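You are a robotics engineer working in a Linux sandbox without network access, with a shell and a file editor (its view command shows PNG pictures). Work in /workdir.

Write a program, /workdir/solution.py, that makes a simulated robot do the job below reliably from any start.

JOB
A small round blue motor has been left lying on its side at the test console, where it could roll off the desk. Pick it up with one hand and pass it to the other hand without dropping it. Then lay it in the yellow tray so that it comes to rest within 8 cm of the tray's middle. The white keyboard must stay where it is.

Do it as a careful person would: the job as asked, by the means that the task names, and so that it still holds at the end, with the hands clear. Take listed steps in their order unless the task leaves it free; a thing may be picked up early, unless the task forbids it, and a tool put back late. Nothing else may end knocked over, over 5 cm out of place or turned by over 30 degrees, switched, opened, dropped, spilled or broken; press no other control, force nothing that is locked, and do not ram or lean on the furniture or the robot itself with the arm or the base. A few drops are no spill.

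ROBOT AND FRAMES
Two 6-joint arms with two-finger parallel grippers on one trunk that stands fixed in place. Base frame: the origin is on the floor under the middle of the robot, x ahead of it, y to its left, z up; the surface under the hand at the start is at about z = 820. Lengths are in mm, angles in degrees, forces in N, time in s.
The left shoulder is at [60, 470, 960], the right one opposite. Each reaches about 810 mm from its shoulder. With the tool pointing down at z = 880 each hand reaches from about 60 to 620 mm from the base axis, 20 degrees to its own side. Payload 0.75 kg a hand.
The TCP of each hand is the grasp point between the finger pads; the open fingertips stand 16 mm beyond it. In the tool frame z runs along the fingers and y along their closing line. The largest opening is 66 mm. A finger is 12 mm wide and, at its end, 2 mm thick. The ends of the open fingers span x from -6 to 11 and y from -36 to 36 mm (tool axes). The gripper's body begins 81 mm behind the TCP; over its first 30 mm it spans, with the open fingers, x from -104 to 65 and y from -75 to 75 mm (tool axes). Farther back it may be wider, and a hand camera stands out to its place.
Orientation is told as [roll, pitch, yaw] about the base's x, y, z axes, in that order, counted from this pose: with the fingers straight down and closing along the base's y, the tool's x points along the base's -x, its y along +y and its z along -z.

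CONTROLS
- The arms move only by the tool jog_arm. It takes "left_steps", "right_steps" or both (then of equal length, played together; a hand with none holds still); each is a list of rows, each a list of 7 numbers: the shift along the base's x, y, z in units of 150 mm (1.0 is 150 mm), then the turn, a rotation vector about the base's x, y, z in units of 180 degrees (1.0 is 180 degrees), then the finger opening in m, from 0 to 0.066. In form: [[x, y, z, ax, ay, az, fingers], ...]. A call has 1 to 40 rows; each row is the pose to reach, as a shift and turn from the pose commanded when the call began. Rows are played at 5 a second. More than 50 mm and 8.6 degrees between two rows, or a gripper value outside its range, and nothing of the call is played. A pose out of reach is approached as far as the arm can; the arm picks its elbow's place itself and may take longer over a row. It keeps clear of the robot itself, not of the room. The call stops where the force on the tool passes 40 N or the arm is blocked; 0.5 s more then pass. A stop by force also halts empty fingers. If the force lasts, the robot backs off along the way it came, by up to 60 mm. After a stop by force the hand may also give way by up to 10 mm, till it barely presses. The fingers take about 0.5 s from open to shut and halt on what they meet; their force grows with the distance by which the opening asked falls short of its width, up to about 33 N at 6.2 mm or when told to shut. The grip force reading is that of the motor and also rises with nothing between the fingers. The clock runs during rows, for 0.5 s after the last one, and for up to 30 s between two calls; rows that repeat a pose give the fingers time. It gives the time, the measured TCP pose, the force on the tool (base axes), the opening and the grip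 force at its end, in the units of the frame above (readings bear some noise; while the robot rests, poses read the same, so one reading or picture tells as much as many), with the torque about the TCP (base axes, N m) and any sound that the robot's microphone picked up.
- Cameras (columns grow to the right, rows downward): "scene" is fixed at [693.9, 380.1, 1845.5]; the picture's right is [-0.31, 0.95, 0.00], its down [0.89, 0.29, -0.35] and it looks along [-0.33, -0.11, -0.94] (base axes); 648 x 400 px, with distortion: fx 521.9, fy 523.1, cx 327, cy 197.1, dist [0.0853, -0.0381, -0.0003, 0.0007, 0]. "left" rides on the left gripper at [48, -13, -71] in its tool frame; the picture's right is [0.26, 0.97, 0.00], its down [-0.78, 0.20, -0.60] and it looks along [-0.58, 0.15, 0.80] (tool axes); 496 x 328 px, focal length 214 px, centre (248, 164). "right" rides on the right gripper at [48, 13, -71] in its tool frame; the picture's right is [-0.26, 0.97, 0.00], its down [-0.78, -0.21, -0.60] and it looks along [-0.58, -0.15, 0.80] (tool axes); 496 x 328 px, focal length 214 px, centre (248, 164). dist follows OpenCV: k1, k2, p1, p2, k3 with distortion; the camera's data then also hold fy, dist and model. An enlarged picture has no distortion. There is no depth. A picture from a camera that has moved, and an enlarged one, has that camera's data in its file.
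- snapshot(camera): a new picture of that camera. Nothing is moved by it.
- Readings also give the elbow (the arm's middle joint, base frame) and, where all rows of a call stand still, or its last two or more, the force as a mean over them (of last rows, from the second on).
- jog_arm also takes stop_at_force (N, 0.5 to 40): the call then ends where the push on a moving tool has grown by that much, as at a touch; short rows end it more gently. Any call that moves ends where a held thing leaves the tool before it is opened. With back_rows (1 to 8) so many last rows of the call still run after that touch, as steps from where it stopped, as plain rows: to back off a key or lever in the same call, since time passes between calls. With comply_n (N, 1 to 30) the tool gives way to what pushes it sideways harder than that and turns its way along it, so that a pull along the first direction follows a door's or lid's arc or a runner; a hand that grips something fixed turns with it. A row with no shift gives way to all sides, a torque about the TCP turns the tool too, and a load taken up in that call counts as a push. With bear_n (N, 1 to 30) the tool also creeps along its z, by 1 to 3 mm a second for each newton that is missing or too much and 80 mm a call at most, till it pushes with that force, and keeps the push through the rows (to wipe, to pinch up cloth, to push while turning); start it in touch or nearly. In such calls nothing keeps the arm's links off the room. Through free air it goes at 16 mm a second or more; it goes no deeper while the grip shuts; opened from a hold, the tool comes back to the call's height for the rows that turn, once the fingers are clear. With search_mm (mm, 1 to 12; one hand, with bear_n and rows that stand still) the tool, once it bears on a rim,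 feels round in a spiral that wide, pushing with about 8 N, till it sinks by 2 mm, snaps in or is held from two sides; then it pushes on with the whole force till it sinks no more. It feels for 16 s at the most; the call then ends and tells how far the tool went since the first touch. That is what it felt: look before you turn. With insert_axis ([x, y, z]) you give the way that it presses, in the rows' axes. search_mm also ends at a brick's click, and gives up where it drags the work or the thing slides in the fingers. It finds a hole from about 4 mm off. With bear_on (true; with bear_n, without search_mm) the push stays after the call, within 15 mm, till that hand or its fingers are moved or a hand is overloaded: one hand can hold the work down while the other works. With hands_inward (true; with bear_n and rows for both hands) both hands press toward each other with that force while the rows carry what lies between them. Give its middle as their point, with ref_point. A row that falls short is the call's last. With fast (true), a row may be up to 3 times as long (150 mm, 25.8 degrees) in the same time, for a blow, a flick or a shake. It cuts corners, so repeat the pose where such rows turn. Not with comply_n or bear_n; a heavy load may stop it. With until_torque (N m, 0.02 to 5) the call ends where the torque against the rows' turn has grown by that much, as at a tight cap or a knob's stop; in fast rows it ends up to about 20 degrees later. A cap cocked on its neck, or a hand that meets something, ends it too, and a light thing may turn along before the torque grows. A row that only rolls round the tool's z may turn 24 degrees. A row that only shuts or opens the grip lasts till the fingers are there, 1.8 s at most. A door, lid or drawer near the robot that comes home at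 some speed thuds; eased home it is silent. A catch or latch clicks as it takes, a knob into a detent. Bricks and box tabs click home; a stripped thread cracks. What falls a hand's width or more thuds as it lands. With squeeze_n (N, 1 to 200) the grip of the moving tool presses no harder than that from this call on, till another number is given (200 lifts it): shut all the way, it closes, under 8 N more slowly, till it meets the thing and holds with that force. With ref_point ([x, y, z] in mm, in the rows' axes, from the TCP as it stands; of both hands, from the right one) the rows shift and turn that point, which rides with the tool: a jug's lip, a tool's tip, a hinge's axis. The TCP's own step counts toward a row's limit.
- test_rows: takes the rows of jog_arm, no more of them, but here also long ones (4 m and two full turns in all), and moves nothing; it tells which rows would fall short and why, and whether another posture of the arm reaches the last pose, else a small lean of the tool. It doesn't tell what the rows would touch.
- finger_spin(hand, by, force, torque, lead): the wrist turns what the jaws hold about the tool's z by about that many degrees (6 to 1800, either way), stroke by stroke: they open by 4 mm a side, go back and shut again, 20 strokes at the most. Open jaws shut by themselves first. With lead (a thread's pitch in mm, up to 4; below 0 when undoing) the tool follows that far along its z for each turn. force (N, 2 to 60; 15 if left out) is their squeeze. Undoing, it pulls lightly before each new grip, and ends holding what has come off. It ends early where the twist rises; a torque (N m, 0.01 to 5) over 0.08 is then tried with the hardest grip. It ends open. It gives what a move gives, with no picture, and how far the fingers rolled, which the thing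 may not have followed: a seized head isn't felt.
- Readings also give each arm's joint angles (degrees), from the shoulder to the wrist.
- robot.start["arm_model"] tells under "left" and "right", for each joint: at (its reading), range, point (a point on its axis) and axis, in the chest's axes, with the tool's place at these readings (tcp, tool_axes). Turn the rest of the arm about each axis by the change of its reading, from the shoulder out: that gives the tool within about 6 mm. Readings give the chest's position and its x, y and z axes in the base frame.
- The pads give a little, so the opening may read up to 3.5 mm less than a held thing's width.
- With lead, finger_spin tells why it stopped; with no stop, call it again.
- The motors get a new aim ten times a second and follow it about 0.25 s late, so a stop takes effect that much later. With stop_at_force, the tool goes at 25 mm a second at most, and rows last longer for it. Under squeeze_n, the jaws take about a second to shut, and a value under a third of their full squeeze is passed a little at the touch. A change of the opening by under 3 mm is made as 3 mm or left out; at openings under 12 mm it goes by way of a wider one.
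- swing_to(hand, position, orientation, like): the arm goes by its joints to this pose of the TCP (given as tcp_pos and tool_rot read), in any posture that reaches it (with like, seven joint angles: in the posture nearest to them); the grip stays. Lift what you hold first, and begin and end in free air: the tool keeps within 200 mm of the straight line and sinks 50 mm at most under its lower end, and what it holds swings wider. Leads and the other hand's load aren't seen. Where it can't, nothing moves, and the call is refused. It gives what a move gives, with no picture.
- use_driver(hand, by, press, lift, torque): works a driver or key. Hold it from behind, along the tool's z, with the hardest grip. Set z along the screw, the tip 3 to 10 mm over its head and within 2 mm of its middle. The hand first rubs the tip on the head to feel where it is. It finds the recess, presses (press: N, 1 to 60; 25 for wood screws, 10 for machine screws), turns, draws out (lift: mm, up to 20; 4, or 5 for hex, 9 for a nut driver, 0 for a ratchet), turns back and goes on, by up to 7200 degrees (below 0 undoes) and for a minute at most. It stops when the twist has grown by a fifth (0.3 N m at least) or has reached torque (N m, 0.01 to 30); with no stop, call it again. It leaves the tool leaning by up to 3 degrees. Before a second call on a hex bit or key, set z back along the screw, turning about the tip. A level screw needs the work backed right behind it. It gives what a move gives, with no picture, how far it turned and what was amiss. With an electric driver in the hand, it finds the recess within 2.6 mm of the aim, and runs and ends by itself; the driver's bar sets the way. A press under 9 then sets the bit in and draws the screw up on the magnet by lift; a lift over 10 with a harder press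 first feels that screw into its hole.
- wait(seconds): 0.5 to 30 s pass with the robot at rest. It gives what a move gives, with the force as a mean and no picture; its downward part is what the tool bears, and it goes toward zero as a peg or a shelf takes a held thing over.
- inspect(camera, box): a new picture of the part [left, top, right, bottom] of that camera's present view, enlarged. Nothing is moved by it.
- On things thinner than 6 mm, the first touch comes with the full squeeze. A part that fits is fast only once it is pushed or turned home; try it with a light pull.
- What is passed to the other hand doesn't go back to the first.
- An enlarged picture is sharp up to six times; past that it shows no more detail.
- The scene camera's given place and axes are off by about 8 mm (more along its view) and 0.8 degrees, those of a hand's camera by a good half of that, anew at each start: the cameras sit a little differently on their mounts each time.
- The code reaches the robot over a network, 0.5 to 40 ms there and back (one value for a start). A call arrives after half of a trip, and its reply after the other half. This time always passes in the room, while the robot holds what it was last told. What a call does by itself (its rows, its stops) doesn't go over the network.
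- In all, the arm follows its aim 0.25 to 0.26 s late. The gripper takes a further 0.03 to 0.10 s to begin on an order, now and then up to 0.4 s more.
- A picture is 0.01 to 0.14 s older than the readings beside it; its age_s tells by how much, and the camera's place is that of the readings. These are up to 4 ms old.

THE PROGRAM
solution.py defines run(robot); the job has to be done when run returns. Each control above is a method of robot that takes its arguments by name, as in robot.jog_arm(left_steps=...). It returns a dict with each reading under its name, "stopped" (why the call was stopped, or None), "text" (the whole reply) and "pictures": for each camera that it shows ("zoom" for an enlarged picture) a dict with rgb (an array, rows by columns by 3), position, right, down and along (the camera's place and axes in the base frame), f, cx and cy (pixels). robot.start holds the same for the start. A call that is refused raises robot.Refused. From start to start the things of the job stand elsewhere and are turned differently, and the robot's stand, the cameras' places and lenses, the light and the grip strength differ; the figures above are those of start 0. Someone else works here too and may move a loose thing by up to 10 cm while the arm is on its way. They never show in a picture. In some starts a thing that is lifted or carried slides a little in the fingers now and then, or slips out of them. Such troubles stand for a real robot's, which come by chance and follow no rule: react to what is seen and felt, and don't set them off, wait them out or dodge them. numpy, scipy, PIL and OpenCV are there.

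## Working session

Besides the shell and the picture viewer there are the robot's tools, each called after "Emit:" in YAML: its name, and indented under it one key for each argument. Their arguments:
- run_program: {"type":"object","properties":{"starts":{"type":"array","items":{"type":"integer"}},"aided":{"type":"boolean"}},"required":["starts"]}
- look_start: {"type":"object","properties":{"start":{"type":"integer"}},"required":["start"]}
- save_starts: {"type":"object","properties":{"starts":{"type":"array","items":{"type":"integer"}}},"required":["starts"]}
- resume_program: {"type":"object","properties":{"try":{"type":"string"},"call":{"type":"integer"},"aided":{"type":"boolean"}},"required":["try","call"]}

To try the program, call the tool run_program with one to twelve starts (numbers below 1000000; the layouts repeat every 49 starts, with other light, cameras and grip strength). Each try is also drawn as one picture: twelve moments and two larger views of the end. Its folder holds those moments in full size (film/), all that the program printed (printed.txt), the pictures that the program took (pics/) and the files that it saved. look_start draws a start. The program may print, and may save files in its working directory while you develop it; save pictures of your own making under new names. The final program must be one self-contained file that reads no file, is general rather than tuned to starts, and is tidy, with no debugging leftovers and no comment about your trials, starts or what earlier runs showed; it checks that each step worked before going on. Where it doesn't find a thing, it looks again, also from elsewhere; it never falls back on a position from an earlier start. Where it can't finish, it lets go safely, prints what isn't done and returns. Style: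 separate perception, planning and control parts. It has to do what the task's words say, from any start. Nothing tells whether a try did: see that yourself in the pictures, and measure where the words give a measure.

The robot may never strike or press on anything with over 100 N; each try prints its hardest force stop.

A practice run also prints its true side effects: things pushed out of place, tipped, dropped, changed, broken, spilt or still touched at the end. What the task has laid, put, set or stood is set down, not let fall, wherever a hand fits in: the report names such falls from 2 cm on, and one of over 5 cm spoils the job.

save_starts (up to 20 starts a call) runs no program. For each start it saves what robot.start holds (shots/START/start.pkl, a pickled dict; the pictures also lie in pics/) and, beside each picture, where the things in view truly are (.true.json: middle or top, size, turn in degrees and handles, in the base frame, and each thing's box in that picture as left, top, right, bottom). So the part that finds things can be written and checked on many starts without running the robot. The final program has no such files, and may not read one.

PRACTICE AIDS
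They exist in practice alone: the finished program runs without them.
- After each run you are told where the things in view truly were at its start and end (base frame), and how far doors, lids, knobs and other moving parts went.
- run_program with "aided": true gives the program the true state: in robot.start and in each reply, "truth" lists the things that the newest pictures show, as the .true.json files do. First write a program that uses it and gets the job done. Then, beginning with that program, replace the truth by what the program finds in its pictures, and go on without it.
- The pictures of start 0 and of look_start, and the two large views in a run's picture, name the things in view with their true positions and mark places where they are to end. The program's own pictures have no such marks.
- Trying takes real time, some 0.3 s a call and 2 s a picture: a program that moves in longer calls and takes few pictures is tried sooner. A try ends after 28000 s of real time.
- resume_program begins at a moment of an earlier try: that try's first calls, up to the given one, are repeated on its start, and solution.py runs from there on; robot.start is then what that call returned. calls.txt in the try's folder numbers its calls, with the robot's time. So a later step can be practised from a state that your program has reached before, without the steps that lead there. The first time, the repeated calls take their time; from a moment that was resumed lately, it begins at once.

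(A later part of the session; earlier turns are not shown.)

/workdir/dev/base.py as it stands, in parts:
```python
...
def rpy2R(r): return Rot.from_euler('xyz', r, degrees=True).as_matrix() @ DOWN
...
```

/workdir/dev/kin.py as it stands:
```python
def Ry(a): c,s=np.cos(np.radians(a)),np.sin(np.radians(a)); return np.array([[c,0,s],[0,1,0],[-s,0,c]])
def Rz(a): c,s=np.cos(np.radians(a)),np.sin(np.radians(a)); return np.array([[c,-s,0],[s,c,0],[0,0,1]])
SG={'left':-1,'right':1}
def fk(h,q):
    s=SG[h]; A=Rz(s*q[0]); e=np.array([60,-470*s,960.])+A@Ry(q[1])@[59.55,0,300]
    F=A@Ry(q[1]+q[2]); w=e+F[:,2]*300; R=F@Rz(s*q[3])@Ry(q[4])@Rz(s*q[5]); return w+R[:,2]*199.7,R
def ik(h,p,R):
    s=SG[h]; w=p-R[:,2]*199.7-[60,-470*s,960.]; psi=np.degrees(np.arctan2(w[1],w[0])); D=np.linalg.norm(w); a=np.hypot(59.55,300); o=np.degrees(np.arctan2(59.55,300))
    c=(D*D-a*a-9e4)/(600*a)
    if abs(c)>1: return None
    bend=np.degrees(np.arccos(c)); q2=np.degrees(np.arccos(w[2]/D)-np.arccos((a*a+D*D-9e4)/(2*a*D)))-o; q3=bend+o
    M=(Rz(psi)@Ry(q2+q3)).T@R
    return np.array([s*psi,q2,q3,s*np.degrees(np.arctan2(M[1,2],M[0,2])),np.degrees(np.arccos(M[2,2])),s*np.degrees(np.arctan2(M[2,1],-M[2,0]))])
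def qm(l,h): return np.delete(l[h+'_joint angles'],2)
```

```bash
cd /workdir; cat > dev/hyst.py <<'E'
exec(open('dev/base.py').read()); exec(open('dev/kin.py').read())
np.set_printoptions(precision=2,suppress=True,linewidth=170)
def jac(h,q):
    p,R=fk(h,q); J=[]
    for j in range(6):
        d=np.zeros(6); d[j]=1e-3; p2,R2=fk(h,q+d); J.append(np.r_[(p2-p)/1000,Rot.from_matrix(R2@R.T).as_rotvec()]/np.radians(1e-3))
    return np.array(J)
def feats(h,q):
    def pts(q):
        p,R=fk(h,q); return np.array([(Ry(q[1])@[59.55,0,300])[2], 300*np.cos(np.radians(q[1]+q[2])), R[2,2]*200, R[2,0]*200])
    return np.array([(pts(q+np.eye(6)[j]*1e-3)-pts(q))/np.radians(1e-3)/1000 for j in range(6)])
for s in(33,35,7):
  D=pickle.load(open(f'runs/007_start{s}/data.pkl','rb'))
  if s==7: D=D[:-1]
  for h in('left','right'):
    qc=np.array([d[0][h] for d in D]); q=np.array([qm(d[1],h) for d in D])
    e=np.array([fk(h,a)[0]-d[1][h+'_tcp_pos'] for a,d in zip(q,D)])
    tau=np.array([jac(h,a)@np.r_[d[1][h+'_ft_force'],d[1][h+'_torque']] for a,d in zip(q,D)])
    G=np.array([feats(h,a) for a in q])
    print(s,h,'fk err',e.mean(0),e.std(0))
    for j in range(6):
        dq=np.diff(q[:,j]); k=np.abs(dq)>1.0
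        X=np.column_stack([np.sign(dq),np.ones(len(dq)),G[1:,j,:]])[k]; y=(q-qc)[1:,j][k]
        c=np.linalg.lstsq(X,y,rcond=1e-4)[0]; ct=np.linalg.lstsq(X,tau[1:,j][k],rcond=1e-4)[0]
        print('  j',j,k.sum(),'off',c,'res %.2f'%np.std(y-X@c),' tau',ct,'res %.2f'%np.std(tau[1:,j][k]-X@ct))
E
python3 dev/hyst.py
```

```text
33 left fk err [-0.01  0.08  0.13] [0.18 0.29 0.4 ]
  j 0 43 off [-0.15 -0.03  0.    0.    0.    0.  ] res 0.08  tau [-0.44  0.15  0.    0.    0.    0.  ] res 0.88
  j 1 33 off [-1.11 -0.29 -3.83 -3.68 -0.55 -1.24] res 0.15  tau [ 0.08 19.17 -5.06 61.75 -7.35 -8.24] res 1.84
  j 2 46 off [ -0.44  -3.81   0.   -14.1   -0.18   0.08] res 0.21  tau [ -4.87  -8.89   0.   -30.59   6.02   6.69] res 1.54
  j 3 48 off [-0.22 -0.08  0.    0.   -0.55  0.01] res 0.23  tau [-0.06 -0.05  0.    0.   -2.05 -0.39] res 0.26
  j 4 44 off [-0.32  0.01  0.    0.   -1.82 -0.35] res 0.22  tau [  0.3    1.2    0.     0.    -1.93 -11.15] res 3.34
  j 5 41 off [-0.24 -0.03  0.    0.    0.    0.78] res 0.25  tau [-0.02 -0.    0.    0.    0.   -0.12] res 0.06
33 right fk err [-0.03  0.07 -0.  ] [0.18 0.25 0.29]
  j 0 45 off [-0.17  0.02  0.    0.    0.    0.  ] res 0.08  tau [-0.34 -0.04  0.    0.    0.    0.  ] res 1.55
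  j 1 37 off [-1.11 -0.37 -4.5  -3.8  -1.09 -0.54] res 0.12  tau [-1.52  4.12 -6.22 15.15 -4.31  0.22] res 1.26
  j 2 42 off [-0.36  1.32 -0.    4.05 -1.15  0.86] res 0.17  tau [-2.88 10.69 -0.   37.21 -4.08  0.87] res 1.36
  j 3 48 off [-0.24 -0.02  0.    0.   -2.13  0.2 ] res 0.17  tau [ 0.03  0.08  0.    0.   -0.5  -0.22] res 0.68
  j 4 45 off [-0.32  0.05  0.    0.   -2.19  0.19] res 0.18  tau [-0.21  0.04  0.    0.   -8.33 -4.46] res 2.23
  j 5 38 off [-0.24  0.    0.    0.    0.    1.05] res 0.15  tau [-0.04  0.    0.    0.    0.   -0.05] res 0.04
35 left fk err [-0.08 -0.09 -0.04] [0.17 0.3  0.3 ]
  j 0 41 off [-0.21  0.04  0.    0.    0.    0.  ] res 0.11  tau [-0.32  0.34  0.    0.    0.    0.  ] res 1.90
  j 1 38 off [-0.98  1.64 -3.34  3.14  0.9   0.58] res 0.35  tau [ -0.78  10.29  -8.51  38.87 -10.78   1.98] res 1.45
  j 2 43 off [ -0.45  -3.81  -0.   -13.76  -3.38   1.11] res 0.43  tau [-3.2   2.81  0.    9.4   8.9   4.47] res 1.59
  j 3 49 off [-0.19 -0.08  0.    0.   -2.44  0.48] res 0.15  tau [-0.16 -0.59  0.    0.   -2.23  3.73] res 0.52
  j 4 42 off [-0.23  0.07 -0.    0.   -0.09 -0.99] res 0.29  tau [-0.85 -0.95  0.    0.    0.36 17.58] res 2.74
  j 5 43 off [-0.26  0.04  0.    0.    0.   -0.01] res 0.20  tau [-0.03  0.    0.    0.    0.    0.07] res 0.03
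35 right fk err [-0.09  0.07  0.12] [0.17 0.31 0.39]
  j 0 46 off [-0.15  0.02  0.    0.    0.    0.  ] res 0.12  tau [-0.38  0.43  0.    0.    0.    0.  ] res 1.47
  j 1 37 off [ -1.18  -2.64  -4.45 -11.13  -0.3    0.12] res 0.17  tau [ -1.81 -13.12 -10.27 -90.46  59.55 -45.35] res 1.65
  j 2 39 off [-0.56  1.66 -0.    8.71 -5.11  4.67] res 0.26  tau [-4.15  4.66 -0.   14.19  6.32  6.24] res 0.98
  j 3 43 off [-0.27  0.05 -0.    0.   -2.02  0.15] res 0.30  tau [ 0.07  0.11  0.    0.    4.74 -2.1 ] res 0.49
  j 4 45 off [-0.24  0.06 -0.    0.   -0.96  0.37] res 0.22  tau [  0.55   0.77   0.     0.   -12.45 -19.88] res 2.29
  j 5 42 off [-0.16 -0.04  0.    0.    0.    0.49] res 0.35  tau [-0.   -0.    0.    0.    0.   -0.15] res 0.07
7 left fk err [-0.04 -0.04 -0.02] [0.19 0.34 0.29]
  j 0 10 off [-0.18  0.04  0.    0.    0.    0.  ] res 0.10  tau [-0.53  0.01  0.    0.    0.    0.  ] res 0.73
  j 1 8 off [ -0.99  -3.55  -1.33 -15.39   0.84   0.9 ] res 0.08  tau [ -3.28  42.87 -89.49 153.15  31.3  -24.65] res 0.56
  j 2 12 off [-0.26  3.82 -0.   13.24 -6.61 -1.51] res 0.21  tau [ -3.04  43.74  -0.   144.91  10.03  -4.18] res 0.57
  j 3 12 off [-0.18  0.15 -0.    0.   -0.9  -1.14] res 0.22  tau [-0.09  0.13  0.    0.    3.15  0.38] res 0.32
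  j 4 10 off [-0.08  0.04  0.    0.    1.82  1.91] res 0.21  tau [ -1.     3.79   0.     0.    23.05 -27.68] res 1.70
  j 5 13 off [-0.12 -0.05  0.    0.    0.    1.18] res 0.25  tau [-0.02  0.01  0.    0.    0.   -0.54] res 0.07
7 right fk err [-0.01  0.06  0.01] [0.15 0.25 0.25]
  j 0 10 off [-0.31  0.07  0.    0.    0.    0.  ] res 0.14  tau [-0.35 -0.32  0.    0.    0.    0.  ] res 0.65
  j 1 7 off [-1.09 -1.18 -2.84 -8.7  -2.31 -3.75] res 0.05  tau [   0.84  -35.12   -9.28 -101.14   -2.55   26.92] res 0.09
  j 2 11 off [ -0.47 -10.54   0.   -33.02   3.53   7.21] res 0.13  tau [ -5.04 -12.03   0.   -47.63   2.   -10.15] res 0.65
  j 3 10 off [-0.14  0.    0.    0.   -4.19  0.02] res 0.10  tau [ 0.15  0.15 -0.    0.    0.46 -1.33] res 0.20
  j 4 12 off [-0.43 -1.15  0.    0.    0.6   7.71] res 0.13  tau [ -3.07  13.77  -0.     0.    68.43 -65.59] res 2.16
  j 5 12 off [-0.11  0.02  0.    0.    0.    2.84] res 0.11  tau [-0.04 -0.01  0.    0.    0.   -0.26] res 0.02
```

```bash
cd /workdir; cat > dev/hyst2.py <<'E'
src=open('dev/hyst.py').read(); exec(src[:src.index('for s in(33')])
rows=[]
for s in(33,35,7):
  D=pickle.load(open(f'runs/007_start{s}/data.pkl','rb'))
  if s==7: D=D[:-1]
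  for h in('left','right'):
    qc=np.array([d[0][h] for d in D]); q=np.array([qm(d[1],h) for d in D])
    for i in range(1,len(D)): rows.append((q[i],q[i]-q[i-1],q[i]-qc[i],feats(h,q[i]),np.array(D[i][1][h+'_ft_force']),h,s,qc[i]-qc[i-1],np.array(D[i][1][h+'_torque'])))
q,dq,off,G,F=[np.array([r[k] for r in rows]) for k in range(5)]
for j in range(6):
    k=np.abs(dq[:,j])>1; s=np.sign(dq[k,j])
    g=-(G[k,j,:]@[1.6,1,0.35,-0.05])
    X=np.column_stack([s,g,s*np.abs(g),np.ones(k.sum())]); c=np.linalg.lstsq(X,off[k,j],rcond=1e-6)[0]
    X2=X[:,:2]; c2=np.linalg.lstsq(X2,off[k,j],rcond=1e-6)[0]
    X3=np.column_stack([s,-G[k,j,:]]); c3=np.linalg.lstsq(X3,off[k,j],rcond=1e-4)[0]
    print(j,c,'%.2f'%np.std(off[k,j]-X@c),'|',c2,'%.2f'%np.std(off[k,j]-X2@c2),'|',c3,'%.2f'%np.std(off[k,j]-X3@c3), 'mad %.2f'%np.median(np.abs(off[k,j]-X3@c3)))
    for lo,hi in((0.2,1),(1,3),(3,8),(8,30)):
        k=(np.abs(dq[:,j])>lo)&(np.abs(dq[:,j])<=hi); r=(off[k,j]+G[k,j,:]@c3[1:])*np.sign(dq[k,j]); print('    ',lo,hi,k.sum(),np.percentile(r,[10,50,90]))
n=np.linalg.norm(F,axis=1)
for i in np.argsort(-n)[:14]: print(rows[i][5],rows[i][6],q[i],dq[i,:3],F[i],'%.0f'%n[i])
for lo in range(25,100,10):
    k=(q[:,2]>lo)&(q[:,2]<=lo+10)
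    if k.any(): print(lo,k.sum(),np.percentile(n[k],[50,90,100]))
T=np.array([jac(r[5],r[0])[:,:3]@r[4] for r in rows])
for j in range(3):
    k=np.abs(dq[:,j])>1; print(j,np.percentile(T[k,j]*np.sign(dq[k,j]),[5,25,50,75,95]))
E
python3 dev/hyst2.py
```

```text
0 [-0.18  0.    0.    0.02] 0.11 | [-0.18  0.  ] 0.11 | [-0.18  0.    0.    0.    0.  ] 0.11 mad 0.08
     0.2 1 80 [-0.31 -0.16 -0.04]
     1 3 49 [-0.31 -0.15 -0.03]
     3 8 69 [-0.3  -0.17 -0.05]
     8 30 77 [-0.33 -0.18 -0.03]
1 [-0.47  2.21 -1.12  0.09] 0.21 | [-1.08  2.32] 0.23 | [-1.08  3.67  2.57  0.33  0.13] 0.23 mad 0.13
     0.2 1 44 [-1.18 -1.05 -0.79]
     1 3 44 [-1.29 -1.03 -0.82]
     3 8 65 [-1.31 -1.06 -0.85]
     8 30 51 [-1.31 -1.13 -0.88]
2 [-0.01  2.11 -1.32 -0.3 ] 0.31 | [-0.44  1.21] 0.31 | [-0.45 -0.    1.    0.59 -0.46] 0.31 mad 0.18
     0.2 1 71 [-0.68 -0.46 -0.01]
     1 3 57 [-0.76 -0.33 -0.04]
     3 8 59 [-0.78 -0.47 -0.17]
     8 30 77 [-0.76 -0.5  -0.13]
3 [-0.2   5.99 -0.78 -0.01] 0.22 | [-0.22  5.86] 0.22 | [-0.22  0.    0.    2.08 -0.18] 0.22 mad 0.13
     0.2 1 72 [-0.4  -0.2   0.21]
     1 3 55 [-0.37 -0.14  0.12]
     3 8 62 [-0.51 -0.27 -0.06]
     8 30 93 [-0.49 -0.25  0.03]
4 [-0.31  3.35  1.32  0.03] 0.24 | [-0.27  3.91] 0.24 | [-0.27 -0.    0.    1.3  -0.27] 0.24 mad 0.16
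     0.2 1 76 [-0.46 -0.18  0.15]
     1 3 50 [-0.54 -0.26  0.05]
     3 8 67 [-0.54 -0.31  0.  ]
     8 30 81 [-0.57 -0.27  0.02]
5 [-0.19 14.36 -4.29 -0.01] 0.25 | [-0.2  15.34] 0.25 | [-0.2   0.    0.    0.   -0.77] 0.25 mad 0.13
     0.2 1 96 [-0.41 -0.16  0.22]
     1 3 46 [-0.4  -0.15  0.15]
     3 8 66 [-0.5  -0.19  0.04]
     8 30 77 [-0.57 -0.26  0.12]
left 33 [ 25.6  37.9  42.2   6.6  45.7 -46.7] [-3.8  0.4  2.4] [ 30.5 -14.7   9.6] 35
left 33 [14.4 42.7 40.7 16.8 65.9 11.2] [-2.7  8.  -3.9] [-32.    7.2  -8.6] 34
left 33 [ 29.4  37.5  39.8  -9.1  47.1 -44.1] [  7.7   5.6 -21. ] [-27.1  15.5 -11.2] 33
left 33 [10.5 28.2 45.8 13.3 74.2 19.5] [ -3.9   8.1 -16.3] [-26.5   3.1 -14.5] 30
left 33 [21.1 33.  51.8  8.2 55.3 23.6] [ 5.  -9.7 13. ] [27.5 -9.8  8.1] 30
left 33 [  1.8  28.2  39.8  -3.3  85.  -91.6] [ 3.6  5.  -2.7] [-25.3   1.4 -16.2] 30
left 33 [  1.2  28.7  39.    4.   84.9 -95.1] [-0.6  0.5 -0.8] [-26.6   0.2 -13.9] 30
left 35 [ 12.9  42.6  40.3 -55.6  85.7  28.3] [-0.1  0.   0. ] [26.3 -7.6  4.7] 28
left 33 [17.1 34.7 44.6 22.4 63.1 17.8] [ 6.6  6.5 -1.2] [-25.    7.1  -8.5] 27
left 33 [ 29.7  28.6  52.7 -28.   64.5 -78.7] [ 4.9  3.2 -8.9] [-21.5  12.5  -9.8] 27
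left 33 [16.1 42.7 38.8 18.5 65.7  9.4] [ 0.   0.  -1.1] [-23.8   5.4  -9.8] 26
left 33 [29.5 28.4 61.2 -9.9 30.8 12.5] [ 1.7 -0.4  1.2] [ 23. -12.   4.] 26
left 33 [ 23.4  33.1  56.8   8.8  31.4 -17.9] [ -2.1  16.2 -15.1] [-23.8   8.1  -7.1] 26
left 33 [ 23.4  31.9  60.    5.3  37.5 -20.2] [ 0.  -1.2  3.2] [23.8 -9.9  2.3] 26
35 16 [25.24 33.54 35.19]
45 18 [18.38 27.8  30.37]
55 36 [13.27 24.15 26.25]
65 46 [16.32 22.48 24.46]
75 53 [14.41 21.03 22.47]
85 71 [10.73 18.64 21.16]
95 67 [10.23 16.79 19.12]
0 [-3.14 -1.08 -0.44  0.25  2.57]
1 [-4.12 -2.58 -0.84  0.52  2.59]
2 [-6.54 -5.06 -3.7  -2.5  -1.32]
```

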